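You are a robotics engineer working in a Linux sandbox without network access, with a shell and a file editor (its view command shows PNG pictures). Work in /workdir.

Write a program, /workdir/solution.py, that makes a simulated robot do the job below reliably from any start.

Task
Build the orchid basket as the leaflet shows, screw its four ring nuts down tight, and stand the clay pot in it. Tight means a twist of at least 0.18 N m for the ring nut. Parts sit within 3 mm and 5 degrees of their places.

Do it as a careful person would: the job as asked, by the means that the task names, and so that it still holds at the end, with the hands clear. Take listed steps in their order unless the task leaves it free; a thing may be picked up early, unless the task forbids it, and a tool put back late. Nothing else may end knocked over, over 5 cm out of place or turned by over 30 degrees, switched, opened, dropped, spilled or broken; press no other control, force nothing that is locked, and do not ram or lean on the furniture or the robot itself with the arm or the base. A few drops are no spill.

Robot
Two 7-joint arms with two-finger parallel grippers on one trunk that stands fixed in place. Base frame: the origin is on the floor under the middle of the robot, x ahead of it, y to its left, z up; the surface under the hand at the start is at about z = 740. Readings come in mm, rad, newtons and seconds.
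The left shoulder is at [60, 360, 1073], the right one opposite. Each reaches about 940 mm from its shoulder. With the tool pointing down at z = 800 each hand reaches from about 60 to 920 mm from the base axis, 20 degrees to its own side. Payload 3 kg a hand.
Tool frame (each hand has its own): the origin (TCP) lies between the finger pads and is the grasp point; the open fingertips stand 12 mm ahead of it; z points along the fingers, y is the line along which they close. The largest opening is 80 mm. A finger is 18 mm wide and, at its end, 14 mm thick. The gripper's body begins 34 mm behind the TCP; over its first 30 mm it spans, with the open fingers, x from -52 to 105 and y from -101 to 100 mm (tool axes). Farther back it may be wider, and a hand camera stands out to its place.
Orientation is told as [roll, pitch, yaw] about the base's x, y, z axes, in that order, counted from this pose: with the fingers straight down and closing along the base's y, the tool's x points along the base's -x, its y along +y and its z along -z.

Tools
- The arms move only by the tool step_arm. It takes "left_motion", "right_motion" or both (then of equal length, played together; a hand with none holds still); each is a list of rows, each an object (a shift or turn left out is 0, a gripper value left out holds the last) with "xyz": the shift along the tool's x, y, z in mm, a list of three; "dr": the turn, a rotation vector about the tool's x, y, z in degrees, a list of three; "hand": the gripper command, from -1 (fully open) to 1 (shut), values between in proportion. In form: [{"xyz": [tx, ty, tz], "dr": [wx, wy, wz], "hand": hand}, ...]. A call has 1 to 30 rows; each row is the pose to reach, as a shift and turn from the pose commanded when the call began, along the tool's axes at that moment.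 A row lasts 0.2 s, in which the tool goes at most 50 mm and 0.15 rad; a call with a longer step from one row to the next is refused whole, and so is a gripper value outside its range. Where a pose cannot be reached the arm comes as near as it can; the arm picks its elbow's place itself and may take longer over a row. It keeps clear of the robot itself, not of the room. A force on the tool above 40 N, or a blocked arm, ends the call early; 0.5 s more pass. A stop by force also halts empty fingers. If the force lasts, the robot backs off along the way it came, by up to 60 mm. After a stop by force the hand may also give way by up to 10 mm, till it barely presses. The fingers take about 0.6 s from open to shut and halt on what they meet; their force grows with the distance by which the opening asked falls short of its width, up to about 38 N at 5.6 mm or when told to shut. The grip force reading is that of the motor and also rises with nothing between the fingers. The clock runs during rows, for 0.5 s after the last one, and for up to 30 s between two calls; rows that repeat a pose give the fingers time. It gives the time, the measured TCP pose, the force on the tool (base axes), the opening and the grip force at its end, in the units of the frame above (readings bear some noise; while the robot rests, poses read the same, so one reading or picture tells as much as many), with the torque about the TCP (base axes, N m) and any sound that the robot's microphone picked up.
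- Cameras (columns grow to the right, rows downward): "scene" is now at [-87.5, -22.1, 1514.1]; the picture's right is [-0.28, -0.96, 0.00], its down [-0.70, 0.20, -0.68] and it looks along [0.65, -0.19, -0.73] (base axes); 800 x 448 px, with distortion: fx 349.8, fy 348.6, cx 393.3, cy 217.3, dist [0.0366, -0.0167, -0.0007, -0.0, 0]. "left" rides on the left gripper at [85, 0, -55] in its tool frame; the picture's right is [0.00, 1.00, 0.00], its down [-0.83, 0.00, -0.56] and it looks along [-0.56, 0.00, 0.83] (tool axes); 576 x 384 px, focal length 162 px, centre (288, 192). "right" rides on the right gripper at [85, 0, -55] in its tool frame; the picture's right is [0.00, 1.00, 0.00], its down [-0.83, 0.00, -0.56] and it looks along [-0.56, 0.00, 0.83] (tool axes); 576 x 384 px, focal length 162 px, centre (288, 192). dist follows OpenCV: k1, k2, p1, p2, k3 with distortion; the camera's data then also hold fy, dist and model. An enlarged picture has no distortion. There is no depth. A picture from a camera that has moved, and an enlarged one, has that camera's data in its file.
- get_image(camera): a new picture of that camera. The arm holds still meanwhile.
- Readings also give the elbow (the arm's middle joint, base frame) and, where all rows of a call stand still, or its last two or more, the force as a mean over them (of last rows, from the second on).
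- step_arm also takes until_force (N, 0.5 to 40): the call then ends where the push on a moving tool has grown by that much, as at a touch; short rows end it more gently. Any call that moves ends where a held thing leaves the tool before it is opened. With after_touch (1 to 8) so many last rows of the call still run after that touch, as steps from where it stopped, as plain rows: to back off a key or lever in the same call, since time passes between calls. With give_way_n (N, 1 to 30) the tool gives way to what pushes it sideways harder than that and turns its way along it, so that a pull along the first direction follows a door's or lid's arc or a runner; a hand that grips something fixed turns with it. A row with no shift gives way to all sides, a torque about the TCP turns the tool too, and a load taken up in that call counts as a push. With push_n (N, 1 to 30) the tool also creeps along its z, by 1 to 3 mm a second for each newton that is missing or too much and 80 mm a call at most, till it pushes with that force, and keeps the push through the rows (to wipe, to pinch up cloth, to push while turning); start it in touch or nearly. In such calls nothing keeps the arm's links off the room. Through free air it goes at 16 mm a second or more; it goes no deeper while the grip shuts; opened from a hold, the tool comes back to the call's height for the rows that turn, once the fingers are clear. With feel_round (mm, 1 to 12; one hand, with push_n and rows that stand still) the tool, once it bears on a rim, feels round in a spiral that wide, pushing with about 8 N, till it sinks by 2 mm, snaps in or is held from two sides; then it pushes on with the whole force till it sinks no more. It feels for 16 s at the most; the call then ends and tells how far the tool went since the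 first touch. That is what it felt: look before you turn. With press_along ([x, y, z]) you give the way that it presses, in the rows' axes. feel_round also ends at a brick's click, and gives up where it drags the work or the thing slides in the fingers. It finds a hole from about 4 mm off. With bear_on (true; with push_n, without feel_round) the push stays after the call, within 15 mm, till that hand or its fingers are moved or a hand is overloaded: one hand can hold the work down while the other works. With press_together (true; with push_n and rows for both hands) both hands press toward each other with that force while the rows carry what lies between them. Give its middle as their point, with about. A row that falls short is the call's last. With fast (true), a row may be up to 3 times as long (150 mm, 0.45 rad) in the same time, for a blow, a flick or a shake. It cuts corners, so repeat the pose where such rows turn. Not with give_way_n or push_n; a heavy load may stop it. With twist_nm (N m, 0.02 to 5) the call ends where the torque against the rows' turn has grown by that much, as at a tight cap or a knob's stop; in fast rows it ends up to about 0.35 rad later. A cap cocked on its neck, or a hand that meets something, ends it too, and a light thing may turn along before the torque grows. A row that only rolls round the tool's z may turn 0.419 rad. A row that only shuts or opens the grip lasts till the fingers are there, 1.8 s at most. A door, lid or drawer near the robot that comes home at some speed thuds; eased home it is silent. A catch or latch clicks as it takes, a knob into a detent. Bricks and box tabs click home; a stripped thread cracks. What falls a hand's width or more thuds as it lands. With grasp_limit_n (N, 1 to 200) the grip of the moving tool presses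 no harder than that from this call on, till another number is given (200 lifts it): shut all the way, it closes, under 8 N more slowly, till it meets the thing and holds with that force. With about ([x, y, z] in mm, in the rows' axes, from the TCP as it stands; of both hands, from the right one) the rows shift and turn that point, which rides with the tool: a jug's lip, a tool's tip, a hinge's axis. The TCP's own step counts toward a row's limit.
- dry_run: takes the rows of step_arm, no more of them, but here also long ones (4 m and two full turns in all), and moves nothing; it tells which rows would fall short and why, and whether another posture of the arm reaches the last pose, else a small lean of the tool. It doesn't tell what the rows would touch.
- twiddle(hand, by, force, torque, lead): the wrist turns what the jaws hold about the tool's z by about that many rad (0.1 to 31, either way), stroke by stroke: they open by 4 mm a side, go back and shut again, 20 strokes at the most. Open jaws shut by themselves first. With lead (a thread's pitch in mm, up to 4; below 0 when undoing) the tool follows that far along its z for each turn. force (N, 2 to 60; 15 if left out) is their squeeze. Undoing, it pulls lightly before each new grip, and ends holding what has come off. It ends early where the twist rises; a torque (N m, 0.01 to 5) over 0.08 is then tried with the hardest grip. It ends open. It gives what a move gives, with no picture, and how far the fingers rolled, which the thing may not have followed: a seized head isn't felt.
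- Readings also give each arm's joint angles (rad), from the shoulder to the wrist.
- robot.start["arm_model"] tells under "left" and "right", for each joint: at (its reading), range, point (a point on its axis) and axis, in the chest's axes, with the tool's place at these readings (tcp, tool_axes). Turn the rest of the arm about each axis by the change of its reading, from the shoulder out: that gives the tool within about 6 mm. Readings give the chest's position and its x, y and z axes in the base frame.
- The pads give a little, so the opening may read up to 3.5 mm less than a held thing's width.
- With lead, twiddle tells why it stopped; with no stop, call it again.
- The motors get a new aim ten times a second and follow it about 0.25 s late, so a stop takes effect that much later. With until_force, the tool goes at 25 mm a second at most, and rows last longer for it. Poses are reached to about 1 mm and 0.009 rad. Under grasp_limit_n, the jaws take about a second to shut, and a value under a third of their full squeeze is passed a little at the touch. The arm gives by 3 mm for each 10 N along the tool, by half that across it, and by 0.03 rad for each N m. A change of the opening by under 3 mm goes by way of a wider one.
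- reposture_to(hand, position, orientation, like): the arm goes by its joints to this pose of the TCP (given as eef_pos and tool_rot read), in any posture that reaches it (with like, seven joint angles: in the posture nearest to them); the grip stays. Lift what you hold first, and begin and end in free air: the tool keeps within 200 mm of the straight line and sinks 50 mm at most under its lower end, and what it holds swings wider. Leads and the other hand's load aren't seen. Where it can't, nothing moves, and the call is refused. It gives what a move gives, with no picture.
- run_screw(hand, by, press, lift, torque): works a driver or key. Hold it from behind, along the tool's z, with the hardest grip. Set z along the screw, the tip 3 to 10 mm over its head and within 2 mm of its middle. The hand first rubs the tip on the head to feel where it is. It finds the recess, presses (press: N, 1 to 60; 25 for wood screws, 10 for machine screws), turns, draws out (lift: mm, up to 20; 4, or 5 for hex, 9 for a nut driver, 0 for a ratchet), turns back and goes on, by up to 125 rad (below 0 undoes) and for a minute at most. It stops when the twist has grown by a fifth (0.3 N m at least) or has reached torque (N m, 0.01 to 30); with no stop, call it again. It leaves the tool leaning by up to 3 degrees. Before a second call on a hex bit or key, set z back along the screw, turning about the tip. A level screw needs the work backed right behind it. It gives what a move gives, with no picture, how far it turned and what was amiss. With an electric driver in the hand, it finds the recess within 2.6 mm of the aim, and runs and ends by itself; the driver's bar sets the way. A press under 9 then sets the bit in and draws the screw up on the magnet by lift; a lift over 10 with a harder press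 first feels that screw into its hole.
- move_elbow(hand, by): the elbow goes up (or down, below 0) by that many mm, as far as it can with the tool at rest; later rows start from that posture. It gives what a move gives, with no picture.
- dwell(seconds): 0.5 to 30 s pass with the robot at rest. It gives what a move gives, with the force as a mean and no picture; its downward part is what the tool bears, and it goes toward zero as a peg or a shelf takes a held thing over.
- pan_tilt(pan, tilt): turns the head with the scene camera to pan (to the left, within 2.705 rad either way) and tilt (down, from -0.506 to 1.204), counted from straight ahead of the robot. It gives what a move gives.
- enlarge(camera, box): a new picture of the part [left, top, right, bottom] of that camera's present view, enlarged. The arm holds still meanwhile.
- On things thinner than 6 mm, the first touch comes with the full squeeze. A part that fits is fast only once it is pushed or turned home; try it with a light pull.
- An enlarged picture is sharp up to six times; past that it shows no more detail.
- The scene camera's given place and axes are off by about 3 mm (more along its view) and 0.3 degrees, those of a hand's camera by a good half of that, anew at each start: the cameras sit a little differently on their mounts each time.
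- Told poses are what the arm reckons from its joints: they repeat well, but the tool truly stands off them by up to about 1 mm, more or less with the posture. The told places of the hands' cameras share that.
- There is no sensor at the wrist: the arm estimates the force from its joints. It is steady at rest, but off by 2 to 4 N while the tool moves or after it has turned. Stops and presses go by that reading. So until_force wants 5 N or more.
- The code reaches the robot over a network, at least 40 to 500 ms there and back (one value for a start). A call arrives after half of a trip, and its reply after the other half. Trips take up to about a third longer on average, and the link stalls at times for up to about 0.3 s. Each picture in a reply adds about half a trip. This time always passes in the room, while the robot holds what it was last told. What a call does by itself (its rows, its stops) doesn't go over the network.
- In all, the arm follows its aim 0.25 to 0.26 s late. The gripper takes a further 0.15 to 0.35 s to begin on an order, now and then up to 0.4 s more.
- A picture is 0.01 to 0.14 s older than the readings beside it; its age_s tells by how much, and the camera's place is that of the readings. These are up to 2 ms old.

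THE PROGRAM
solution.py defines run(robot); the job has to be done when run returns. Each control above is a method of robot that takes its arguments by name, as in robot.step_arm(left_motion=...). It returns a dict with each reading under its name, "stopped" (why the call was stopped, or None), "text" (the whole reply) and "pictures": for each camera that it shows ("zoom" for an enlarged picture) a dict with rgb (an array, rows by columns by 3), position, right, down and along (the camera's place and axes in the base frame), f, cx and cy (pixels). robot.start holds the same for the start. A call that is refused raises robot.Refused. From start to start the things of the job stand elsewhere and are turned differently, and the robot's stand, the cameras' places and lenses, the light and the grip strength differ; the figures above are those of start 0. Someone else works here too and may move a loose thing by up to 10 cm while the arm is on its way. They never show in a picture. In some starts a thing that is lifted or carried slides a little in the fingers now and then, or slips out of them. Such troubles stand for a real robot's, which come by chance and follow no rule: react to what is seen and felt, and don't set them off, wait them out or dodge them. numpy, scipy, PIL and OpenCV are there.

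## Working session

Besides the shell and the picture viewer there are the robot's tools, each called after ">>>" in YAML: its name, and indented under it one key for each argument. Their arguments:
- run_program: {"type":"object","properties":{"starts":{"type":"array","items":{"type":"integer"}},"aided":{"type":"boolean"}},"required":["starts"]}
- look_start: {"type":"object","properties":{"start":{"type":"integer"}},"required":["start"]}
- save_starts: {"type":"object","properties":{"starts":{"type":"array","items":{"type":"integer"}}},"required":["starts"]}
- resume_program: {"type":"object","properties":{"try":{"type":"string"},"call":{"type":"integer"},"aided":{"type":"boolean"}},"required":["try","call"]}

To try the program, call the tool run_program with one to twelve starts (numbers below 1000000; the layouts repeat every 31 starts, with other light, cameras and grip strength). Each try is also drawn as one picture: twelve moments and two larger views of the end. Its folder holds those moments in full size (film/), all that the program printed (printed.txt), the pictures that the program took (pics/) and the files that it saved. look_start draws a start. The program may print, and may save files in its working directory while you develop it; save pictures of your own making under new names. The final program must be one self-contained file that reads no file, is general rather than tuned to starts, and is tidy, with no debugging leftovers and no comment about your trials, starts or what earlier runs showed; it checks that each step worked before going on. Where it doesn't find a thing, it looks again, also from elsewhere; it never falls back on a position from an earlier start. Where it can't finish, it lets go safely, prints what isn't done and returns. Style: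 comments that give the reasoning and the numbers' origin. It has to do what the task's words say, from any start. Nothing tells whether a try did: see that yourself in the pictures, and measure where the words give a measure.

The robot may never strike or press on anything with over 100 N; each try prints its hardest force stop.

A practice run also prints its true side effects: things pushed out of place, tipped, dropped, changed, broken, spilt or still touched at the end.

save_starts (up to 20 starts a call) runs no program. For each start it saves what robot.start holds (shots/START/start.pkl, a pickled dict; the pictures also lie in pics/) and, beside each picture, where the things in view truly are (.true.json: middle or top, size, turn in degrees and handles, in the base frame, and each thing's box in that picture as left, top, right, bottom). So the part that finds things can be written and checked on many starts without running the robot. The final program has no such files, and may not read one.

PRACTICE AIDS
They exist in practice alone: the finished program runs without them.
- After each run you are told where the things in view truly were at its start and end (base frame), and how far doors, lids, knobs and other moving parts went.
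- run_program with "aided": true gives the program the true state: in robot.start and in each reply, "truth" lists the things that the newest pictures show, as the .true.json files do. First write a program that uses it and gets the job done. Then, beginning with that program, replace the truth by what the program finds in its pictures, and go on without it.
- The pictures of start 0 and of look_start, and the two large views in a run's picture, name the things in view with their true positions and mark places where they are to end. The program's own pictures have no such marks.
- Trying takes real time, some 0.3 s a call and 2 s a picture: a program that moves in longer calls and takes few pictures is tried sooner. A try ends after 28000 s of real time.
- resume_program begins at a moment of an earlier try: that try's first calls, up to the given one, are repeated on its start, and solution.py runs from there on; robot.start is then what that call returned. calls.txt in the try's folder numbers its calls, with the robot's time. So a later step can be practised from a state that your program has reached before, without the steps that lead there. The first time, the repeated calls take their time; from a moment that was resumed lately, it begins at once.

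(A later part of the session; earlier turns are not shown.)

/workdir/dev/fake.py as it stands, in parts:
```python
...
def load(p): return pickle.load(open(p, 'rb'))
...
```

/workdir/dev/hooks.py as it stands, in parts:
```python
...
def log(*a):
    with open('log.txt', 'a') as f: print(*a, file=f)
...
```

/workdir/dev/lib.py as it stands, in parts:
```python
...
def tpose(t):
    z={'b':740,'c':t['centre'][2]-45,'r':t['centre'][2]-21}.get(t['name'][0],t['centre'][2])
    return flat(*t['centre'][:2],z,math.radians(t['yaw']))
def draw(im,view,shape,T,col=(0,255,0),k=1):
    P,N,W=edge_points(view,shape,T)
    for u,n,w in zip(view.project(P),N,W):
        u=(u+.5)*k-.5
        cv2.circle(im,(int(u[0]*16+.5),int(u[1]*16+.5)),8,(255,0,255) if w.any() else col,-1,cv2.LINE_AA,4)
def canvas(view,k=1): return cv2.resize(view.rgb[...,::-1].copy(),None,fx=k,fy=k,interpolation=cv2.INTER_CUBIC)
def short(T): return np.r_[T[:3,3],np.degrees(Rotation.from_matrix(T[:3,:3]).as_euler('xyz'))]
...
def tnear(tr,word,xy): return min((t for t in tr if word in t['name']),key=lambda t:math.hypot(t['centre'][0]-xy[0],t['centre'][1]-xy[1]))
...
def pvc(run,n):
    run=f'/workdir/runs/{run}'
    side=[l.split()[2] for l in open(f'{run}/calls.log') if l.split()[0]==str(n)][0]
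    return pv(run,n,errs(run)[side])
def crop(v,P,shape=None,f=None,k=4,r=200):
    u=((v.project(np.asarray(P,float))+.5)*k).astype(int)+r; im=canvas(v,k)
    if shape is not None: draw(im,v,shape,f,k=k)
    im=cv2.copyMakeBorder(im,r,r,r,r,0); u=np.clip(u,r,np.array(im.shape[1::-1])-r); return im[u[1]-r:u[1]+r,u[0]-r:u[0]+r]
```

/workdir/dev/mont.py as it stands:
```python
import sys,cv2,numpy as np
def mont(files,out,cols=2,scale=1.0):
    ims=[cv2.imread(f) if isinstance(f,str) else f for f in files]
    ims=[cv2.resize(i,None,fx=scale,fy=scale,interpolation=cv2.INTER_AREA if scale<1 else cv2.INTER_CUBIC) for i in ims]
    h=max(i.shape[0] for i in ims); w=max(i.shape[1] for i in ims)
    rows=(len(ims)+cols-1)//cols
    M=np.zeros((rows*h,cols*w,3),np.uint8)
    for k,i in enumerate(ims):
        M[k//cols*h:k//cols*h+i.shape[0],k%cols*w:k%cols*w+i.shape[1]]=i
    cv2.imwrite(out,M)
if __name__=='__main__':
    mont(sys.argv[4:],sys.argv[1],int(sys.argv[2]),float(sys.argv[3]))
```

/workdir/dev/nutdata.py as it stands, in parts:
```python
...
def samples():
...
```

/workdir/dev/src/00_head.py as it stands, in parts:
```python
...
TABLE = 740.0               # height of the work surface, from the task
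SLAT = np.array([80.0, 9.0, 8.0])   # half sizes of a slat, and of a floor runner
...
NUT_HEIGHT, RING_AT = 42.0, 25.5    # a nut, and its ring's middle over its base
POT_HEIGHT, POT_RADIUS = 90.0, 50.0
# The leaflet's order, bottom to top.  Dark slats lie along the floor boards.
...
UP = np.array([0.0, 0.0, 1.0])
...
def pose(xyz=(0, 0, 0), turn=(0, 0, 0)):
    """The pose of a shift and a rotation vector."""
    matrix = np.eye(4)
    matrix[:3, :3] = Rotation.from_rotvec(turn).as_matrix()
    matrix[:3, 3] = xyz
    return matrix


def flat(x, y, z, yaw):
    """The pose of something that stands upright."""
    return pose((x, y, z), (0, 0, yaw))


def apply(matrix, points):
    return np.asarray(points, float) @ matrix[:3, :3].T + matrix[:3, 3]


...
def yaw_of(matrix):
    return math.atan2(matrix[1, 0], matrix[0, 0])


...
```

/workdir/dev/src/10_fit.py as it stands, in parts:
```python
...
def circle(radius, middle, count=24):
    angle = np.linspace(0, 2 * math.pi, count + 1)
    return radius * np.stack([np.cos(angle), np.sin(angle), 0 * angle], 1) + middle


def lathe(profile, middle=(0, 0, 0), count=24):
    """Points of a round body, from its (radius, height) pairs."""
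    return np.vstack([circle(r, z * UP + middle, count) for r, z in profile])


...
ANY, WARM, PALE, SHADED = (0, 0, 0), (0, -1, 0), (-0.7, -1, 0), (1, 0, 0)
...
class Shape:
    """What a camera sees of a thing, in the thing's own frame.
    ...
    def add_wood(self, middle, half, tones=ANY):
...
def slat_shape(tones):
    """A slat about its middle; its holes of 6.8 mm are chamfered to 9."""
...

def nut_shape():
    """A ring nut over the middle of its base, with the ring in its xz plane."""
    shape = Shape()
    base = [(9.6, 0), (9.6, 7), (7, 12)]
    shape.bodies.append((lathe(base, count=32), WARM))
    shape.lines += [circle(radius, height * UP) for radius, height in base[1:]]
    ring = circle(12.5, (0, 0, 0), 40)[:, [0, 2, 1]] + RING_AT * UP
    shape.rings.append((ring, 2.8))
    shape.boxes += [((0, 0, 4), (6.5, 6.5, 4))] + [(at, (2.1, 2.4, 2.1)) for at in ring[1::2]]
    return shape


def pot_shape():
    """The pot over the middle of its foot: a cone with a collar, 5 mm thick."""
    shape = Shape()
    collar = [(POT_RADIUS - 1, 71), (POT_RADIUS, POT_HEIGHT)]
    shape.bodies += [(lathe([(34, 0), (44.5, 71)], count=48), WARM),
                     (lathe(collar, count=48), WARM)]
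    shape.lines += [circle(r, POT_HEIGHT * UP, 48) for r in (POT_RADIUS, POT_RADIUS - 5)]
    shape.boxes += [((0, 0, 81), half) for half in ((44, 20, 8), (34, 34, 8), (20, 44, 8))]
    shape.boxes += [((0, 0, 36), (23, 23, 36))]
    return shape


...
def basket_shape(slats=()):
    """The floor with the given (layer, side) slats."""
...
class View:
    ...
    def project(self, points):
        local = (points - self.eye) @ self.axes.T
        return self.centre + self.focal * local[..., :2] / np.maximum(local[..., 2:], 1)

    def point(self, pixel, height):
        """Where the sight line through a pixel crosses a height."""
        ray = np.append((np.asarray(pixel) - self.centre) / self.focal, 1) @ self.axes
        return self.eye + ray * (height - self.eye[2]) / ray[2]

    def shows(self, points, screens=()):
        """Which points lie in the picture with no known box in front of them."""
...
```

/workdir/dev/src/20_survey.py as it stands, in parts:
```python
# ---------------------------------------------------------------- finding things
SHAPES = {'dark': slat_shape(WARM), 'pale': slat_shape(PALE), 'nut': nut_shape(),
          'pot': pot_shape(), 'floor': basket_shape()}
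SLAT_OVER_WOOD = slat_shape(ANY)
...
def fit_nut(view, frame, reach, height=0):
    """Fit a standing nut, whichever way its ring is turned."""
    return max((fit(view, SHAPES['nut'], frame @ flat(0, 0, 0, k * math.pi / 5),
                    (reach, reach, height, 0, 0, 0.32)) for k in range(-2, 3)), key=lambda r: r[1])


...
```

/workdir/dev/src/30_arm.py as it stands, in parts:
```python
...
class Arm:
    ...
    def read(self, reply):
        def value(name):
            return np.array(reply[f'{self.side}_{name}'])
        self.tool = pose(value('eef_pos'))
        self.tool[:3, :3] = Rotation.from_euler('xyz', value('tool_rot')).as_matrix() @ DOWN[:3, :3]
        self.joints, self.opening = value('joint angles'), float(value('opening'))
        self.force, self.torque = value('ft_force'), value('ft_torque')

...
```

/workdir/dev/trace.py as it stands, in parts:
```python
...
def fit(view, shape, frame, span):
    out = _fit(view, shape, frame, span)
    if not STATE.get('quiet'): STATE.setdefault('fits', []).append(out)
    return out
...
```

View /workdir/v/a.png

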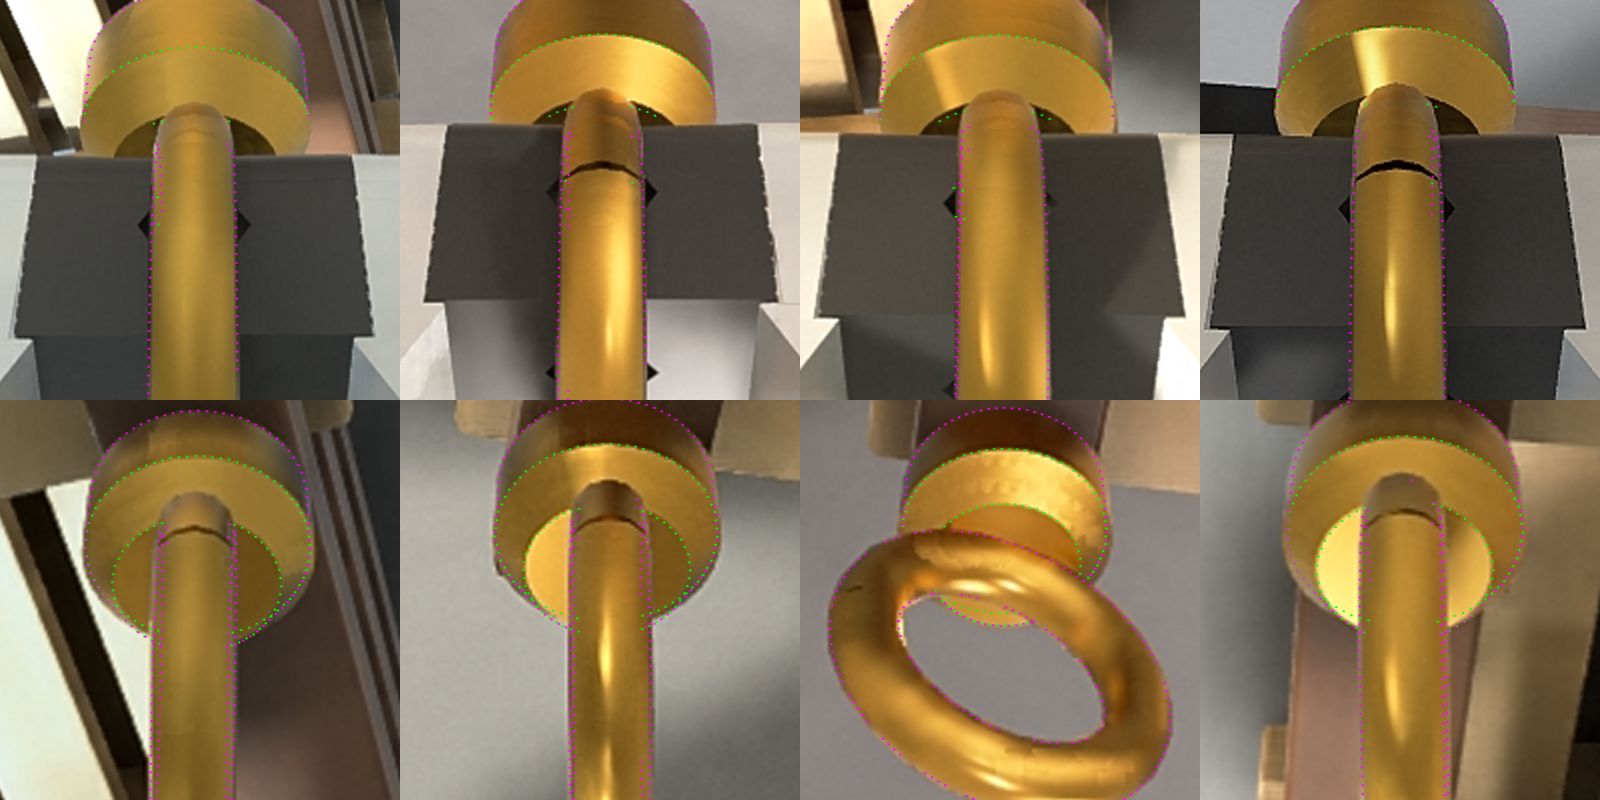

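```bash
cd /workdir/dev; export OMP_NUM_THREADS=1 OPENBLAS_NUM_THREADS=1; cat > d6.py <<'E'
from nutdata import *
S=samples()
def mk(rb,h1,rt,h2,R,r,at):
    shape = Shape()
    base = [(rb, 0), (rb, h1), (rt, h2)]
    shape.bodies.append((lathe(base, count=32), WARM))
    shape.lines += [circle(radius, height * UP) for radius, height in base[1:]]
    ring = circle(R, (0, 0, 0), 40)[:, [0, 2, 1]] + at * UP
    shape.rings.append((ring, r))
    shape.boxes += [((0, 0, 4), (6.5, 6.5, 4))] + [(a, (2.1, 2.4, 2.1)) for a in ring[1::2]]
    return shape
def ev(p,sub,verbose=False):
    sh=mk(*p); E={};Q={}
    for k,name,n,v,T,t in sub:
        f=tpose(t); f2,q=fit(v,sh,f,(3,3,3,0,0,.05)); ray=f[:3,3]-v.eye; ray/=np.linalg.norm(ray)
        d=f2[:3,3]-f[:3,3]
        E.setdefault(k,[]).append(np.r_[d@T[:3,:3],d@ray]); Q.setdefault(k,[]).append(q)
    if verbose:
        for k in E: print('  ',k,'q %.3f'%np.mean(Q[k]),'med',np.median(E[k],0),'sd',np.std(E[k],0))
    return np.mean([np.mean(Q[k]) for k in Q])
p0=np.array([9.6,7,7,12,12.5,2.8,25.5])
sub=[s for s in S if s[0]!='table'][::2]
for sc in (1,1.02,1.04):
    print(sc); ev(p0*sc,sub,True)
p=p0*10/9.6; best=ev(p,sub)
for it in range(2):
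  for i in range(1,7):
    for d in (-1,1):
        step=[0,.3,.2,.3,.3,.15,.4][i]/(1+it)
        while True:
            c=p.copy(); c[i]+=d*step; e=ev(c,sub)
            if e<=best: break
            p,best=c,e
  print(p,best); ev(p,sub,True)
E
time python d6.py
```

```text
1
   held q 0.689 med [ 1.82  0.1  -2.24 -2.82] sd [0.61 0.52 0.63 0.73]
   rod q 0.707 med [ 1.07  0.16 -2.31 -2.39] sd [1.03 0.65 1.62 1.81]
1.02
   held q 0.674 med [ 0.26  0.13 -0.63 -0.79] sd [0.72 0.52 0.66 0.85]
   rod q 0.702 med [-0.5   0.16  0.06  0.43] sd [1.05 0.66 1.66 1.85]
1.04
   held q 0.667 med [-1.14  0.18  0.69  1.4 ] sd [0.68 0.53 0.59 0.77]
   rod q 0.692 med [-1.94  0.18  2.05  3.04] sd [1.06 0.66 1.69 1.89]
[10.    7.59  7.29 12.2  13.02  2.92 25.76] 0.6983593732663937
   held q 0.690 med [-1.65  0.15  1.14  1.79] sd [0.77 0.53 0.71 0.93]
   rod q 0.707 med [-1.66  0.18  1.84  2.84] sd [0.83 0.67 1.29 1.4 ]
[10.    7.59  7.29 12.2  13.02  2.92 25.76] 0.6983593732663937
   held q 0.690 med [-1.65  0.15  1.14  1.79] sd [0.77 0.53 0.71 0.93]
   rod q 0.707 med [-1.66  0.18  1.84  2.84] sd [0.83 0.67 1.29 1.4 ]
real	1m39.972s
user	1m33.359s
sys	0m5.717s
```

```bash
cd /workdir/runs; for s in 029_start1*; do python - $s <<'E'
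import sys,re
run=sys.argv[1]; last=None; out=[]
for l in open(run+'/log.txt'):
    w=l.split()
    if len(w)<3: continue
    if w[1]=='carry_out': last=w[3]
    if w[1]=='find_held':
        v=[float(x) for x in re.findall(r'-?\d+\.\d*',l.split('find_held')[1])[:6]]
        t=l.split('tilt')[-1].strip()
        if last in('dark','pale'): out.append(f"{v[0]:.0f}/{v[2]:.1f}/{v[4]:.0f}")
        else: out.append(f"{last[0]}{v[2]:.0f}/{t}")
print(run[-3:],' '.join(out))
E
done; grep -h -B3 -A1 "left the tool" 029_start10[26]/calls.log | cut -c1-150;  grep -B3 "slipped" 029_start102/log.txt | cut -c1-150
```

```text
100 -4/8.0/0 -4/7.6/-0 -4/7.2/-0 -3/7.2/0 -4/8.9/-0 -4/8.6/-0 -4/8.9/0 -3/7.1/-1 -2/6.7/-0 -3/6.7/0 -15/6.6/1 -14/8.4/-0 n24/0 n25/0 n25/0 n26/0 p87/3 p86/3
101 -5/7.6/0 -4/8.8/0 -4/7.1/0 -4/6.6/0 -4/7.4/0 -4/7.8/-0 -4/6.1/-0 -13/7.8/-0 -4/7.4/0 -15/12.5/-3 n25/1 n25/0 n23/0 n24/0 p86/3 p86/3
102 -5/7.4/0 -4/6.8/-1 -5/7.1/-0 -5/6.9/-0 -14/7.7/-0 -4/8.5/0 -15/7.3/0 -15/7.0/-0 -13/7.0/0 -4/8.9/0 -4/11.1/-1 n25/0 n23/0 n24/0 n24/1 n25/1
103 -4/9.9/0 -5/9.9/0 -4/8.7/0 -4/7.2/-0 -4/9.3/0 -16/9.1/0 -4/7.6/0
104 -4/9.0/0 -5/8.6/-0 -4/7.7/-0 -4/7.3/-0 -4/8.8/0 -5/8.5/0 -4/7.5/0 -3/6.8/-0 -4/9.2/0 -6/8.3/-0 n25/0 n24/0 n26/0 n25/0 p86/3
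105 -4/8.3/-0 -4/8.7/0 -14/7.7/1 -4/7.0/-0 -5/8.9/0 -13/6.8/0 -3/7.7/-0 -3/9.0/0 -3/8.4/-0 -4/8.5/-0 n24/0 n25/0 n25/1 n24/0
106 -14/11.0/-2 -6/9.0/1 -3/10.6/1 -4/8.0/0 -4/7.4/-0 -4/7.5/-0 -3/7.6/0 -4/7.5/-0 -4/9.7/-1 -4/7.8/-0 n25/1 n24/1 n24/0
107 -4/7.1/-0 -5/8.7/2 -5/8.1/-0 -4/7.8/-0 -4/6.6/-0 -4/8.4/-0 -6/8.8/-1 -4/7.5/-0 -2/7.1/-0 -4/9.1/1 -13/7.4/0 n24/0 n26/0 n24/0 n25/0 p86/3
108 -3/8.5/0 -4/8.3/-0 -6/6.4/0 -5/6.5/-0 -4/7.9/0 -4/8.2/0 -3/7.0/0 -5/6.9/0 -15/7.2/1 -3/8.6/0 -3/8.3/-0 n26/0 n23/0 n24/0
109 -4/7.0/-0 -4/8.5/0 -12/6.7/-0 -3/7.1/-0 -5/9.6/2 -4/7.8/0 -4/5.1/0 -14/7.1/-0 -6/5.7/-0 -5/8.1/-0 n26/0 n23/1 n22/0 n24/1
110 -2/9.5/2 -4/9.0/1 -14/7.1/0 -4/6.4/-0 -4/9.0/0 -4/9.5/1 -4/6.7/-0 -12/7.5/0 -12/7.2/0 -4/8.9/1 -4/9.6/-0 n26/0 n24/1 n23/1 n24/1 p86/3
111 -4/8.5/0 -4/7.2/-0 -4/7.9/-0 -4/7.2/0 -3/10.7/0 -5/8.9/1 -13/9.1/3 -4/6.7/-0 -5/9.2/0 -5/10.8/0 n24/1 n25/0
399 829.8 step r 3 {'un': 8.0} [ 830.  -268.6  767.4] [ 0.  -0.3 -2.2] o 23.6 F [-1.4 -1.1  0.9] Tz 0.04  
400 831.1 step r 1  [ 829.9 -268.5  767.3] [ 0.  -0.3 -2.2] o 5.2 F [-1.7 -1.2  1.1] Tz 0.17  
401 832.6 step r 3  [ 829.6 -268.6  890.4] [-0.1 -0.3 -2.2] o 5.2 F [-0.4 -1.3 -2.2] Tz -0.07  
402 834.9 step r 23  [ 751.2 -172.7  895.1] [-0.2 -0.3 50.3] o 0.0 F [-2.5  3.1 -2.1] Tz -0.06 stopped in row 8 (right hand): the held thing left the 
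403 838.1 step r 9  [ 500.7 -189.8 1071.9] [ 0.1 17.4  0.2] o 79.8 F [-1.7 -1.5 -0.4] Tz -0.04  
13    look_round d[-1.2 -2.1  0. ] dyaw 0.4 tilt 0 q 0.79
22 carry_out r floor [ 662.6 -155.5  102.3] o24 tilt 0 [445.   30.  102.3]
24    look_round d[ -1.7   1.3 -52. ] dyaw 0.4 tilt 0 q 0.64
29 !! carry_out Trouble('the floor part slipped out of the fingers') q 0.81 [ 808.8 -101.7  740.     0.     0.   -24.7]
```

```bash
cd /workdir/runs; grep -n "" 029_start102/log.txt | sed -n 1,14p | cut -c1-170; awk '$1>=10 && $1<=24' 029_start102/calls.log | cut -c1-170; for s in 102 105 106 108 109 111; do echo $s $(grep survey 029_start$s/log.txt | awk '{print $1}' | tr '\n' ' '); done
```

```text
1:10    survey {'dark': 6, 'pale': 4, 'nut': 4, 'pot': 1}
2:10 site_basket t=16.8 real 33
3:10 carry_out r dark [420.1  53.5 111.2] o27 tilt 0 [482.1 225.  156.2]
4:13    look_round d[-1.2 -2.1  0. ] dyaw 0.4 tilt 0 q 0.79
5:22 carry_out r floor [ 662.6 -155.5  102.3] o24 tilt 0 [445.   30.  102.3]
6:24    look_round d[ -1.7   1.3 -52. ] dyaw 0.4 tilt 0 q 0.64
7:29 !! carry_out Trouble('the floor part slipped out of the fingers') q 0.81 [ 808.8 -101.7  740.     0.     0.   -24.7]
8:29 recover t=69.2 real 102
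9:38    survey {'dark': 6, 'pale': 4, 'nut': 4, 'pot': 1}
10:38 site_basket t=81.8 real 124
11:38 carry_out r dark [ 473.6 -143.6  132.4] o27 tilt 0 [ 457.1 -225.    42.4]
12:43    look_round d[-0.4 -1.4  0. ] dyaw 0.2 tilt 0 q 0.83
13:54 carry_out r floor [ 658.6 -160.6  102.9] o24 tilt 0 [460.  -30.  102.9]
14:56    look_round d[ -1.6   0.9 -52. ] dyaw 0.0 tilt 0 q 0.65
10 enlarge l [132, 27, 444, 235]
11 30.5 step l 11  [ 380.8  449.7 1050.5] [ 0.   0.1 -0.1] o 80.0 F [ 0.5 -0.3  0.3] Tz -0.11  
12 34.0 step r 14  [420.9  53.6 890.4] [  0.2  -0.1 111.2] o 80.0 F [ 0.1  0.9 -2.3] Tz 0.03  
13 enlarge r [159, 61, 417, 233]
14 36.5 step r 1  [418.7  53.3 875.2] [  0.2  -0.2 111.4] o 27.6 F [ 0.9  0.8 -2. ] Tz 0.05  
15 37.3 step r 1  [418.4  52.4 875.6] [ -0.2   0.1 111.5] o 27.6 F [ 0.7 -0.2 -2.1] Tz 0.09  
16 42.8 step r 3 {'un': 8.0} [419.6  52.4 755.1] [ -0.2   0.1 111.5] o 27.6 F [ 0.5  0.6 -0.5] Tz 0.15  
17 43.8 step r 1  [419.6  52.3 755. ] [ -0.2   0.1 111.5] o 17.5 F [ 0.5  0.  -0.3] Tz 0.12  
18 45.0 step r 3  [418.8  52.4 889.7] [ -0.2   0.2 111.4] o 17.5 F [ 1.   1.  -0.5] Tz 0.03  
19 46.9 step r 6  [482.4 224.7 889.6] [  0.    0.5 156. ] o 17.5 F [ 0.4  0.3 -0.8] Tz -0.05  
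20 53.0 step r 4 {'un': 8.0} [482.6 224.4 755. ] [ -0.1   0.4 155.9] o 17.5 F [0.4 0.5 1.8] Tz 0.16  
21 54.2 step r 1  [482.6 224.4 753.9] [ -0.1   0.4 155.9] o 27.4 F [-0.1  1.   0.1] Tz 0.22  
22 55.6 step r 4  [481.7 224.5 889.9] [ -0.1   0.4 156. ] o 27.4 F [-0.1  0.5  0. ] Tz 0.07  
23 60.9 step r 23  [ 612.2 -234.4  891.5] [ -0.2  -0.2 -32.8] o 79.8 F [0.9 0.3 2.5] Tz 0.24  
24 enlarge r [181, 0, 550, 246]
102 10 38 355 414 595 625 658 688 718 748 780
105 10 405 439 530 560 570 605 625 660
106 10 414 426 438 450 462 474 489
108 10 384 421 440 455 469 481 493
109 10 233 374 477 501 524 564 579 598 646
111 10
```

```bash
cd /workdir/runs; python - <<'E'
import glob,re
for run in sorted(glob.glob('029_start1*')):
    L=open(run+'/calls.log').read().split('\n'); out=[]
    def z(l): return float(re.findall(r'-?\d+\.\d*',l[l.index('['):])[2])
    for i,l in enumerate(L):
        if "'pu'" in l:
            g=[m for m in L[:i] if ' step ' in m and 760<z(m)<775 and re.search(r' o 5\.',m)][-1]
            out.append(f"{z(L[i-1])-z(g)+740-845:.1f}>{z(l)-z(g)+740-845:.1f}")
    print(run[-3:],*out)
E
grep -h -A1 -B4 "'pu'" 029_start105/calls.log | cut -c1-150 | sed -n 1,14p
```

```text
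100 -3.4>-3.9 -0.7>-3.2 -0.3>-3.7 -2.2>-3.6
101 -0.4>-3.8 -3.3>-3.8 -1.5>-3.7 -3.3>-3.9
102 -0.4>-0.2 -0.2>-0.3 -0.6>-4.0 -1.1>-3.9 -3.4>-3.9
103
104 -0.6>-4.0 -0.3>-3.3 -3.2>-3.8 -0.1>-3.5
105 -3.3>-4.1 -0.3>-3.8 -0.6>-0.8 -1.1>-4.0
106 -3.0>-3.0 -0.4>-3.6 -0.5>-3.7
107 -3.2>-4.0 -3.2>-3.6 -0.1>-3.4 -3.1>-3.5
108 -3.1>-3.7 -0.5>-0.3 -0.4>-0.6
109 -3.1>-3.8 -0.8>-0.6 -0.7>-3.5 -0.6>-4.0
110 -0.6>-0.9 -2.1>-4.1 -0.7>-4.1 -1.1>-3.9
111 -3.3>-3.6 -3.3>-3.9
276 enlarge l [214, 200, 361, 298]
277 566.9 step l 1  [528.1  59.3 874.3] [-0.5  0.  22.2] o 5.1 F [-0.7  1.   1.6] Tz 0.04  
278 567.9 step l 1  [527.6  58.3 874.9] [ 0.4  0.1 22.1] o 5.1 F [-0.1  0.5  1.8] Tz -0.01  
279 569.3 step l 1 {'un': 6} [528.2  58.4 868. ] [ 0.2 -0.1 22.2] o 5.4 F [-0.8  0.4  1. ] Tz 0.15 stopped in row 1 (left hand): the force on the tool
280 575.0 step l 24 {'pu': 5} [525.   56.2 867.2] [   0.2   -0.1 -157.9] o 5.4 F [ 3.8 -0.6  5.9] Tz -0.09  
281 576.9 step l 1  [524.9  56.2 867.2] [   0.1   -0.2 -157.9] o 44.2 F [ 1.8 -0.3 -3.3] Tz -0.07  
--
319 enlarge r [214, 200, 361, 298]
320 677.2 step r 1  [391.8  53.  875.8] [   0.3    0.  -164.1] o 5.4 F [-0.5 -0.2 10.5] Tz 0.0  
321 678.2 step r 1  [392.   52.9 876. ] [  -0.1    0.3 -164.1] o 5.4 F [-0.2  0.5  9.7] Tz -0.04  
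322 679.6 step r 1 {'un': 6} [392.   52.7 872. ] [  -0.1    0.3 -164.1] o 5.4 F [ 0.2 -0.6  0.4] Tz 0.05 stopped in row 1 (right hand): the force on t
323 685.2 step r 24 {'pu': 5} [396.6  56.6 868.5] [ 0.   0.3 15.7] o 5.4 F [-6.7 -2.6  4.5] Tz -0.03  
324 687.0 step r 1  [396.8  56.3 868.6] [ 0.   0.3 15.6] o 44.2 F [ 0.9 -2.  -8.5] Tz -0.06  
--
```

```bash
cd /workdir/runs; python - <<'E'
import glob,re,pickle,sys
sys.path.insert(0,'/workdir/dev')
for s in (100,101,104,107,110):
    run=f'029_start{s}'
    f=sorted(glob.glob(run+'/st*.pkl'),key=lambda f:int(re.findall(r'st(\d+)\.pkl',f)[0]))[-1]
    d=pickle.load(open(f,'rb')); print(s,[(r,round(d['job']['turned'][r]/3.14159,2)) for r in d['scene']['nuts']])
E
grep -h "centre_pot\|add_pot" 029_start100/log.txt | cut -c1-200;  grep -B8 -A3 "!!" 029_start100/log.txt | cut -c1-200
```

```text
100 [(2, 11.31), (1, 12.38), (0, 11.49), (3, 11.42)]
101 [(0, 11.5), (2, 11.29), (1, 11.46), (3, 11.27)]
104 [(1, 11.4), (0, 11.43), (2, 11.3), (3, 11.53)]
107 [(3, 11.37), (0, 11.29), (2, 11.35), (1, 11.36)]
110 [(3, 12.33), (2, 11.39), (1, 11.71), (0, 11.3)]
910 add_pot t=1412.1 real 4159
928 centre_pot t=1447.8 real 4209
943    centre_pot False [  0.5   6.2 155.9] q0.68
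943 centre_pot t=1469.7 real 4242
945    centre_pot True [ 0. -0.  0.] q0.62 [-0.6  1.4 24. ] q0.74
838    basket_turn 0.001 q 0.74 n 1 d[ -1.2  -0.3 -52. ] dyaw 0.1 tilt 0
841    basket_turn 0.000 q 0.67 n 1 d[ -1.3   0.3 -52. ] dyaw 0.1 tilt 0
844    basket_turn 0.003 q 0.68 n 1 d[ -1.2   0.2 -52. ] dyaw -0.0 tilt 0
847    basket_turn -0.002 q 0.63 n 1 d[ -0.7   0.  -52. ] dyaw 0.1 tilt 0
850    basket_turn 0.001 q 0.66 n 1 d[ -0.9   0.5 -52. ] dyaw 0.0 tilt 0
853    basket_turn 0.001 q 0.64 n 1 d[ -0.5   0.9 -52. ] dyaw -0.0 tilt 0
856    basket_turn 0.000 q 0.67 n 1 d[ -0.4   0.6 -52. ] dyaw -0.0 tilt 0
856    turn_home False open 5.4 turned 10.73 F [-9.1 -3.  18.3] z 859.5
866 !! turn_home Trouble('the right arm was stopped (stopped in row 1 (right hand): the force on the tool passed its limit at 40 N (the readings are from after the stop); the commanded pose is now the
866 recover t=1355.2 real 4013
877    survey {'dark': 0, 'pale': 0, 'nut': 0, 'pot': 1}
877 tighten t=1372.9 real 4040
```

```bash
cd /workdir/runs; grep -B5 -A2 "!!" 029_start104/log.txt | cut -c1-170; grep -B6 -A3 "above 40\|stopped in row 1 (right hand): [^t]" 029_start100/calls.log | cut -c1-220 | head -30
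```

```text
536    look_at_basket q 0.65 d[  1.1  -0.6 -52. ] dyaw 0.3 tilt 0
537    find_nut q 0.80 z 835.6 d[ -0.1  -0.1 -22.4] dyaw 1.0 tilt 0
550    basket_turn 0.019 q 0.53 n 5 d[  1.6  -0.4 -52. ] dyaw -0.8 tilt 0
553    basket_turn -0.001 q 0.55 n 5 d[  2.1   0.9 -52. ] dyaw -0.7 tilt 0
556    basket_turn -0.014 q 0.59 n 5 d[  2.    0.8 -52. ] dyaw 0.1 tilt 0
559 !! basket_turn Trouble('the basket is not where it was') q 0.48 [499.3 -54.4 740.   -0.   -0.   93.2]
559 recover t=979.1 real 2718
574    survey {'dark': 0, 'pale': 0, 'nut': 0, 'pot': 1}
--
597    turn_home False open 5.5 turned 9.86 F [-8.   4.9 27.7] z 860.3
611    basket_turn 0.027 q 0.63 n 1 d[ -2.4  -0.8 -52. ] dyaw -0.3 tilt 0
614    basket_turn -0.001 q 0.56 n 5 d[  0.9  -0.3 -52. ] dyaw -0.3 tilt 0
617    basket_turn 0.002 q 0.54 n 5 d[  1.6   0.4 -52. ] dyaw -0.4 tilt 0
621    basket_turn -0.008 q 0.61 n 1 d[  0.9   0.7 -52. ] dyaw 0.1 tilt 0
624 !! basket_turn Trouble('the basket is not where it was') q 0.49 [504.1 -55.6 740.    0.    0.   92.6]
624 recover t=1062.7 real 3062
626 !! recover Trouble('the left arm did not arrive (None)') q 0 [0. 0. 0. 0. 0. 0.]
626 recover t=1072.2 real 3099
636    survey {'dark': 0, 'pale': 0, 'nut': 0, 'pot': 1}
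```

```bash
cd /workdir/runs; awk '$1>=853 && $1<=868' 029_start100/calls.log | cut -c1-140; echo; awk '$1>=620 && $1<=628' 029_start104/calls.log | cut -c1-140; awk '$1>=922 && $1<=944' 029_start100/calls.log | cut -c1-140;  grep -A8 "add_pot" 029_start100/log.txt | cut -c1-140; cd ../dev;  export OMP_NUM_THREADS=1 OPENBLAS_NUM_THREADS=1; cat > d6.py <<'E'
from lib import *
ims=[]
sl=[(l,s) for l in range(5) for s in (-1,1)]
for n in (559,624,614):
    v,T,tr=pvc('029_start104',n); f=tpose(tnear(tr,'basket',(500,0))); im=canvas(v); 
    for k in (0,1):
        f2,q=fit(v,basket_shape(sl),f@flat(0,0,0,k*math.pi/2),(9,9,0,0,0,.09)); print(q)
    draw(im,v,basket_shape(sl),f); ims.append(im)
cv2.imwrite('/workdir/v/a.png',np.hstack(ims))
E
python d6.py
```

```text
853 enlarge r [72, 161, 360, 353]
854 1340.8 step r 1  [344.4 -32.8 859.5] [ 0.  -0.3 25.7] o 5.4 F [-8.4 -3.1 19.1] Tz -0.12  
855 1341.7 step r 1  [344.4 -32.6 859.5] [ 0.1 -0.3 14.3] o 5.4 F [-9.1 -3.  18.3] Tz 0.08  
856 enlarge r [143, 164, 419, 348]
857 1343.2 step r 1  [344.8 -33.3 859.5] [ 0.1 -0.3 14.3] o 5.4 F [-4.1  1.  -2.3] Tz 0.14  
858 1344.4 step r 1  [344.6 -34.4 859.7] [ 0.  -0.3 14.3] o 43.5 F [-1.6  0.  -2.4] Tz 0.15  
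859 1345.3 step r 1  [344.6 -34.7 866.9] [ 0.  -0.3 14.3] o 43.5 F [-2.9 -1.1 -0.9] Tz 0.16  
860 1347.6 step r 8  [344.9 -33.9 866.7] [  -0.2    0.  -165.3] o 43.5 F [-0.9  0.6  0.2] Tz 0.0  
861 1350.5 step r 1  [344.7 -34.  866.6] [  -0.2    0.  -166. ] o 5.4 F [-0.9 -0.2 -0.9] Tz 0.15  
862 1351.4 step r 1  [344.7 -34.  866.6] [  -0.2    0.  -166. ] o 5.8 F [-1.9 -2.   4.6] Tz 0.1  
863 1352.3 step r 1  [344.7 -33.9 866.5] [  -0.2    0.  -166. ] o 5.8 F [-3.8 -3.8 13.1] Tz 0.13  
864 1353.2 step r 1  [345.3 -33.7 865. ] [  -0.2    0.1 -166. ] o 5.8 F [-3.2 -4.  17.1] Tz 0.14  
865 1354.1 step r 1  [346.  -33.6 861.3] [  -0.2    0.2 -166.2] o 5.4 F [-1.5 -1.1 14.5] Tz 0.16  
866 1355.2 step r 1  [346.3 -33.8 860.1] [  -0.3    0.2 -166.1] o 5.4 F [-0.3  1.2  0.8] Tz 0.24 stopped in row 1 (right hand): the force on
867 1356.5 step r 1  [346.3 -33.9 860. ] [  -0.3    0.2 -166.1] o 19.4 F [-0.5  0.6  0.3] Tz 0.19  
868 1357.3 step r 1  [346.3 -33.9 905. ] [  -0.3    0.3 -166.1] o 19.4 F [-0.5  0.1  0.4] Tz -0.14  

620 1060.6 step l 1  [ 571.6 -116.5  859.9] [  0.2  -0.1 -77.7] o 5.5 F [-1.4  3.3 24.2] Tz 0.03  
621 enlarge l [0, 0, 576, 384]
622 1061.7 step l 1  [ 571.8 -116.5  859.8] [  0.3  -0.1 -88.8] o 5.5 F [-1.3  3.4 23.4] Tz -0.07  
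623 1062.7 step l 1  [ 572.  -116.7  859.8] [   0.2   -0.2 -100.3] o 5.5 F [-1.   2.5 23.3] Tz 0.04  
624 enlarge l [0, 0, 456, 304]
625 1071.5 step l 1  [ 571.8 -116.8  859.8] [   0.2   -0.1 -100.3] o 20.5 F [-1.4 -1.2 -0.6] Tz 0.04  
626 1072.2 step l 1  [ 569.7 -115.6  890.7] [  -0.4    0.4 -100.3] o 20.5 F [-1.1 -0.6 -0.7] Tz -0.03  
627 1075.8 step l 14  [ 378.7  449.8 1047.6] [-0.7  0.   0. ] o 80.0 F [ 2.4 -0.9  0.3] Tz 0.06  
628 1078.2 step r 5  [ 573.1 -306.7 1074. ] [ 0.1 16.8 -0.2] o 80.0 F [ 0.1 -1.3 -1.4] Tz 0.14  
922 1437.4 step r 21  [474.8 -56.  979.5] [ 0.  -0.1 48.8] o 5.4 F [2.  0.4 1.3] Tz 0.11  
923 enlarge r [184, 72, 550, 316]
924 1438.8 step r 1  [474.1 -56.3 973.1] [ 3.2  0.1 48.3] o 5.4 F [ 3.   0.1 -1.2] Tz 0.15  
925 1439.7 step r 1  [472.7 -57.6 971.1] [ 3.4  0.4 48.3] o 5.4 F [ 2.6 -0.4 -0.8] Tz 0.29  
926 1445.6 step r 3 {'un': 8.0} [472.6 -58.3 848.5] [ 3.9  0.3 48.3] o 5.4 F [-0.1  1.1 -1.8] Tz 0.01 stopped in row 3 (right hand): the for
927 1446.9 step r 1  [472.7 -58.3 848.6] [ 3.8  0.3 48.3] o 24.5 F [0.4 2.1 1.1] Tz 0.01  
928 1447.8 step r 1  [472.7 -57.5 893.6] [ 3.8  0.2 48.3] o 24.5 F [ 0.4 -0.1 -0.6] Tz -0.2  
929 1449.4 step r 2  [437.5 -27.3 959.9] [ 0.   0.1 48.2] o 79.6 F [-0.9 -0.8  0.2] Tz -0.07  
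930 enlarge r [171, 76, 402, 230]
931 1451.1 step r 2  [399.    0.7 909.9] [-0.1  0.2 49. ] o 79.6 F [-1.3  2.1  2.1] Tz -0.11  
932 1452.5 step r 1  [399.1   1.6 878.1] [-0.1  0.3 49.3] o 23.8 F [-0.7  1.9 -0.4] Tz -0.09  
933 1453.4 step r 1  [400.2   2.3 877.9] [ 0.2 -0.1 49.3] o 23.8 F [-0.7  1.  -0.8] Tz -0.09  
934 1455.3 step r 1 {'un': 8.0} [400.2   2.1 847.8] [ 0.2 -0.1 49.3] o 23.8 F [ 0.4 -0.5  1.9] Tz -0.01  
935 1456.6 step r 1  [400.6   1.6 848.7] [-0.5 -0.1 49.2] o 5.8 F [ 1.7 -2.   3.9] Tz -0.09  
936 1457.5 step r 1  [400.2   1.8 889.3] [ 0.4  0.  49.3] o 5.4 F [ 0.   0.9 -0.8] Tz -0.08  
937 1458.8 step r 3  [402.    3.9 982.1] [ 0.4 -0.1 49.3] o 5.4 F [ 0.7  0.8 -0.9] Tz -0.04  
938 enlarge r [27, 76, 387, 316]
939 1460.2 step r 1  [404.4   2.5 972. ] [-2.7 -0.1 47.9] o 5.4 F [-1.6 -1.3 -0.2] Tz 0.1  
940 1461.1 step r 1  [402.8   3.7 972. ] [-2.9 -0.4 47.9] o 5.4 F [-0.4 -0.3  0.1] Tz 0.04  
941 1467.3 step r 3 {'un': 8.0} [402.4   4.9 848. ] [-2.9 -0.4 47.9] o 5.4 F [ 0.8 -0.4 -3.6] Tz 0.08 stopped in row 3 (right hand): the for
942 1468.6 step r 1  [402.3   3.7 848.2] [-2.9 -0.4 47.9] o 24.5 F [ 0.2 -1.  -2.2] Tz 0.11  
943 1469.7 step r 1  [402.6   4.3 892.7] [-2.8 -0.4 47.8] o 24.5 F [ 0.5  1.6 -0.8] Tz -0.09  
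944 1471.2 step r 2  [437.3 -26.2 959.2] [ 0.1  0.  48. ] o 79.9 F [-0.4  0.2 -0.9] Tz -0.02  
910 add_pot t=1412.1 real 4159
910 carry_out r pot [ 811.4 -430.1    0. ] o24 tilt 0 
916    look_round d[ -0.5   0.2 -45. ] dyaw 15.0 tilt 0 q 0.75
923    look_at_basket q 0.66 d[ -0.9   0.6 -52. ] dyaw 0.0 tilt 0
923    find_held [  0.6  41.2  86.6   0.    3.5 -90. ] q 0.71 d[  1.5  -0.2 -45.1] dyaw 14.8 tilt 3
928 centre_pot t=1447.8 real 4209
930    look_at_basket q 0.61 d[ -1.1   0.2 -52. ] dyaw 0.3 tilt 0
938    look_at_basket q 0.68 d[ -1.    0.9 -52. ] dyaw 0.6 tilt 0
938    find_held [ -1.1 -41.3  85.9  -2.8   0.2  -0. ] q 0.68 d[ -2.3   2.3 -45.1] dyaw -74.7 tilt 3
0.5030973231299473
0.4250414975130182
0.47216800487042176
0.4605783894230951
0.5612416549737611
0.3678880046417181
```

View /workdir/v/a.png

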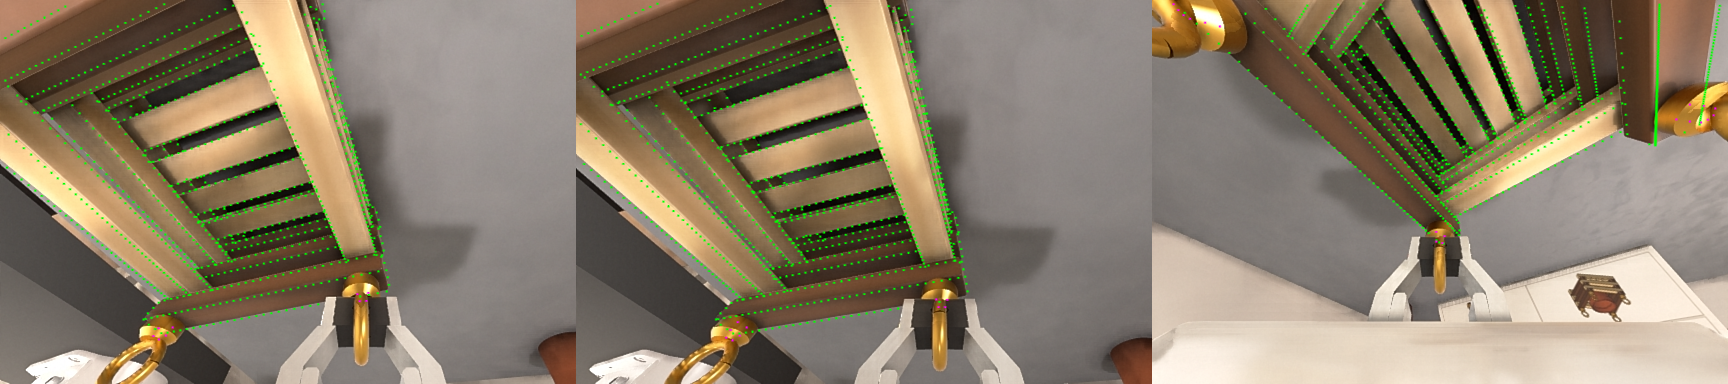

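```bash
cd /workdir/dev; cp -r src src_bak3; python - <<'E'
import re
def sub(f,a,b,n=1):
    s=open('src/'+f).read(); assert s.count(a)>=1,(f,a); assert n==0 or s.count(a)==n,(f,a,s.count(a)); open('src/'+f,'w').write(s.replace(a,b))
sub('00_head.py',"""POT_HEIGHT, POT_RADIUS""","""RING, WIRE, FOOT = 12.8, 2.9, 9.85  # radii of a nut's ring, its wire and its base
POT_HEIGHT, POT_RADIUS""")
s=open('src/10_fit.py').read()
a=s.index("def nut_shape():"); b=s.index("def pot_shape")
s=s[:a]+'''# A fallen nut rests on the shoulder of its base and the top of its ring.  This is its
# pose over the table under the ring's middle, with x toward the top of the ring.
SLUMP = 0.224
LYING = pose((0, 0, WIRE + RING * math.sin(SLUMP)), (0, math.pi / 2 + SLUMP, 0)) \\
    @ flat(0, 0, -RING_AT, math.pi / 2)


def nut_shape(frame):
    """A ring nut at a pose of the middle of its base, with the ring in its xz plane."""
    shape = Shape()
    base = [(FOOT, 0), (FOOT, 7.4), (7.15, 12)]
    shape.bodies.append((apply(frame, lathe(base, count=32)), WARM))
    shape.lines += [apply(frame, circle(radius, height * UP)) for radius, height in base[1:]]
    ring = apply(frame, circle(RING, (0, 0, 0), 40)[:, [0, 2, 1]] + RING_AT * UP)
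    shape.rings.append((ring, WIRE))
    turned = np.rint(np.abs(frame[:3, :3]))
    shape.boxes += [(at, turned @ (2.1, 2.4, 2.1)) for at in ring[1::2]]
    shape.boxes += [(apply(frame, 4 * UP), turned @ half)
                    for half in ((6.5, 6.5, 4), (8.8, 3.5, 3.4), (3.5, 8.8, 3.4))]
    return shape


'''+s[b:]
open('src/10_fit.py','w').write(s)
sub('20_survey.py',"""SHAPES = {'dark': slat_shape(WARM), 'pale': slat_shape(PALE), 'nut': nut_shape(),
          'pot': pot_shape(), 'floor': basket_shape()}""","""FALLEN = 'fallen '          # before a kind: a slat on its side, or a nut that has toppled
ON_SIDE = SLAT[[0, 2, 1]]
SHAPES = {'dark': slat_shape(WARM), 'fallen dark': Shape().add_wood((0, 0, 0), ON_SIDE, WARM),
          'pale': slat_shape(PALE), 'fallen pale': Shape().add_wood((0, 0, 0), ON_SIDE, PALE),
          'nut': nut_shape(np.eye(4)), 'fallen nut': nut_shape(LYING),
          'pot': pot_shape(), 'floor': basket_shape()}""")
E
export OMP_NUM_THREADS=1 OPENBLAS_NUM_THREADS=1; cat > d6.py <<'E'
from lib import *
import os
ims=[]
def fit_lying(view,frame,reach):
    return max((fit(view,SHAPES['fallen nut'],frame@flat(0,0,0,k*math.pi/6)@pose((10,0,0)),(reach,reach,0,0,0,.27)) for k in range(12)),key=lambda r:r[1])
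for s,rng in ((106,range(403,440)),(108,range(372,422)),(109,range(360,375))):
    for n in rng:
        if not os.path.exists(f'/workdir/runs/029_start{s}/p{n}.pkl'): continue
        v,T,tr=pvc(f'029_start{s}',n)
        for t in tr:
            if 'nut' in t['name'] and t['centre'][2]<750 and v.shows(np.array([t['centre']])).all():
                c=flat(*t['centre'][:2],TABLE,0)
                f,q=fit_lying(v,c,8); f2,q2=fit_nut(v,pose(v.point(v.project(np.array(t['centre'])),TABLE+20)-20*UP),8)
                print(s,n,t['centre'],t['yaw'],t['tilt'],'lying %.2f'%q,short(f@LYING@pose(21*UP))[:3],'%.0f'%math.degrees(yaw_of(f)),'stand %.2f'%q2)
                ims.append(crop(v,t['centre'],SHAPES['fallen nut'],f,k=6,r=130))
ims=ims[:18]
while len(ims)%6: ims.append(ims[0]*0)
cv2.imwrite('/workdir/v/a.png',np.vstack([np.hstack(ims[i:i+6]) for i in range(0,len(ims),6)]))
E
python d6.py
```

```text
106 406 [744.0, -220.0, 747.0] 144.0 103 lying 0.88 [ 742.38 -220.58  746.74] -125 stand 0.56
106 417 [744.0, -220.0, 747.0] 144.0 103 lying 0.75 [ 742.61 -221.39  746.74] -125 stand 0.44
106 419 [744.0, -220.0, 747.0] 144.0 103 lying 0.82 [ 743.22 -221.39  746.74] -128 stand 0.56
106 421 [744.0, -220.0, 747.0] 144.0 103 lying 0.84 [ 743.23 -220.58  746.74] -126 stand 0.51
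106 424 [744.0, -220.0, 747.0] 144.0 103 lying 0.88 [ 744.55 -221.25  746.74] -123 stand 0.56
106 426 [744.0, -220.0, 747.0] 144.0 103 lying 0.82 [ 744.11 -221.15  746.74] -125 stand 0.57
106 429 [744.0, -220.0, 747.0] 144.0 103 lying 0.81 [ 742.93 -220.38  746.74] -125 stand 0.43
106 433 [744.0, -220.0, 747.0] 144.0 103 lying 0.84 [ 742.69 -220.4   746.74] -125 stand 0.51
106 438 [744.0, -220.0, 747.0] 144.0 103 lying 0.83 [ 743.91 -220.84  746.74] -124 stand 0.58
108 372 [359.0, 154.0, 747.0] -85.0 103 lying 0.49 [354.85 160.36 746.74] -130 stand 0.43
108 373 [359.0, 154.0, 747.0] -85.0 103 lying 0.31 [355.33 159.47 746.74] -133 stand 0.33
108 375 [359.0, 154.0, 747.0] -85.0 103 lying 0.54 [350.28 162.65 746.74] 93 stand 0.44
108 382 [359.0, 154.0, 747.0] -85.0 103 lying 0.78 [358.91 154.3  746.74] 7 stand 0.50
108 396 [359.0, 154.0, 747.0] -85.0 103 lying 0.81 [359.47 154.19 746.74] 6 stand 0.53
108 405 [359.0, 154.0, 747.0] -85.0 103 lying 0.83 [359.37 154.38 746.74] 6 stand 0.48
108 406 [359.0, 154.0, 747.0] -85.0 103 lying 0.76 [359.82 154.79 746.74] 7 stand 0.44
108 408 [359.0, 154.0, 747.0] -85.0 103 lying 0.50 [359.78 154.61 746.74] -19 stand 0.41
108 408 [454.0, 243.0, 747.0] 48.0 103 lying 0.75 [454.91 243.   746.74] -41 stand 0.48
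108 409 [359.0, 154.0, 747.0] -85.0 103 lying 0.43 [359.68 155.09 746.74] -15 stand 0.34
108 411 [359.0, 154.0, 747.0] -85.0 103 lying 0.46 [353.48 153.85 746.74] 123 stand 0.42
108 411 [454.0, 243.0, 747.0] 48.0 103 lying 0.76 [454.98 242.76 746.74] -43 stand 0.51
108 412 [359.0, 154.0, 747.0] -85.0 103 lying 0.28 [355.84 160.29 746.74] -136 stand 0.26
108 412 [454.0, 243.0, 747.0] 48.0 103 lying 0.76 [455.15 242.79 746.74] -40 stand 0.45
108 419 [359.0, 154.0, 747.0] -85.0 103 lying 0.79 [360.06 154.43 746.74] 6 stand 0.54
108 419 [454.0, 243.0, 747.0] 48.0 103 lying 0.78 [455.3  242.88 746.74] -41 stand 0.53
109 372 [418.0, 174.0, 747.0] -49.0 103 lying 0.83 [416.64 174.03 746.74] -139 stand 0.49
```

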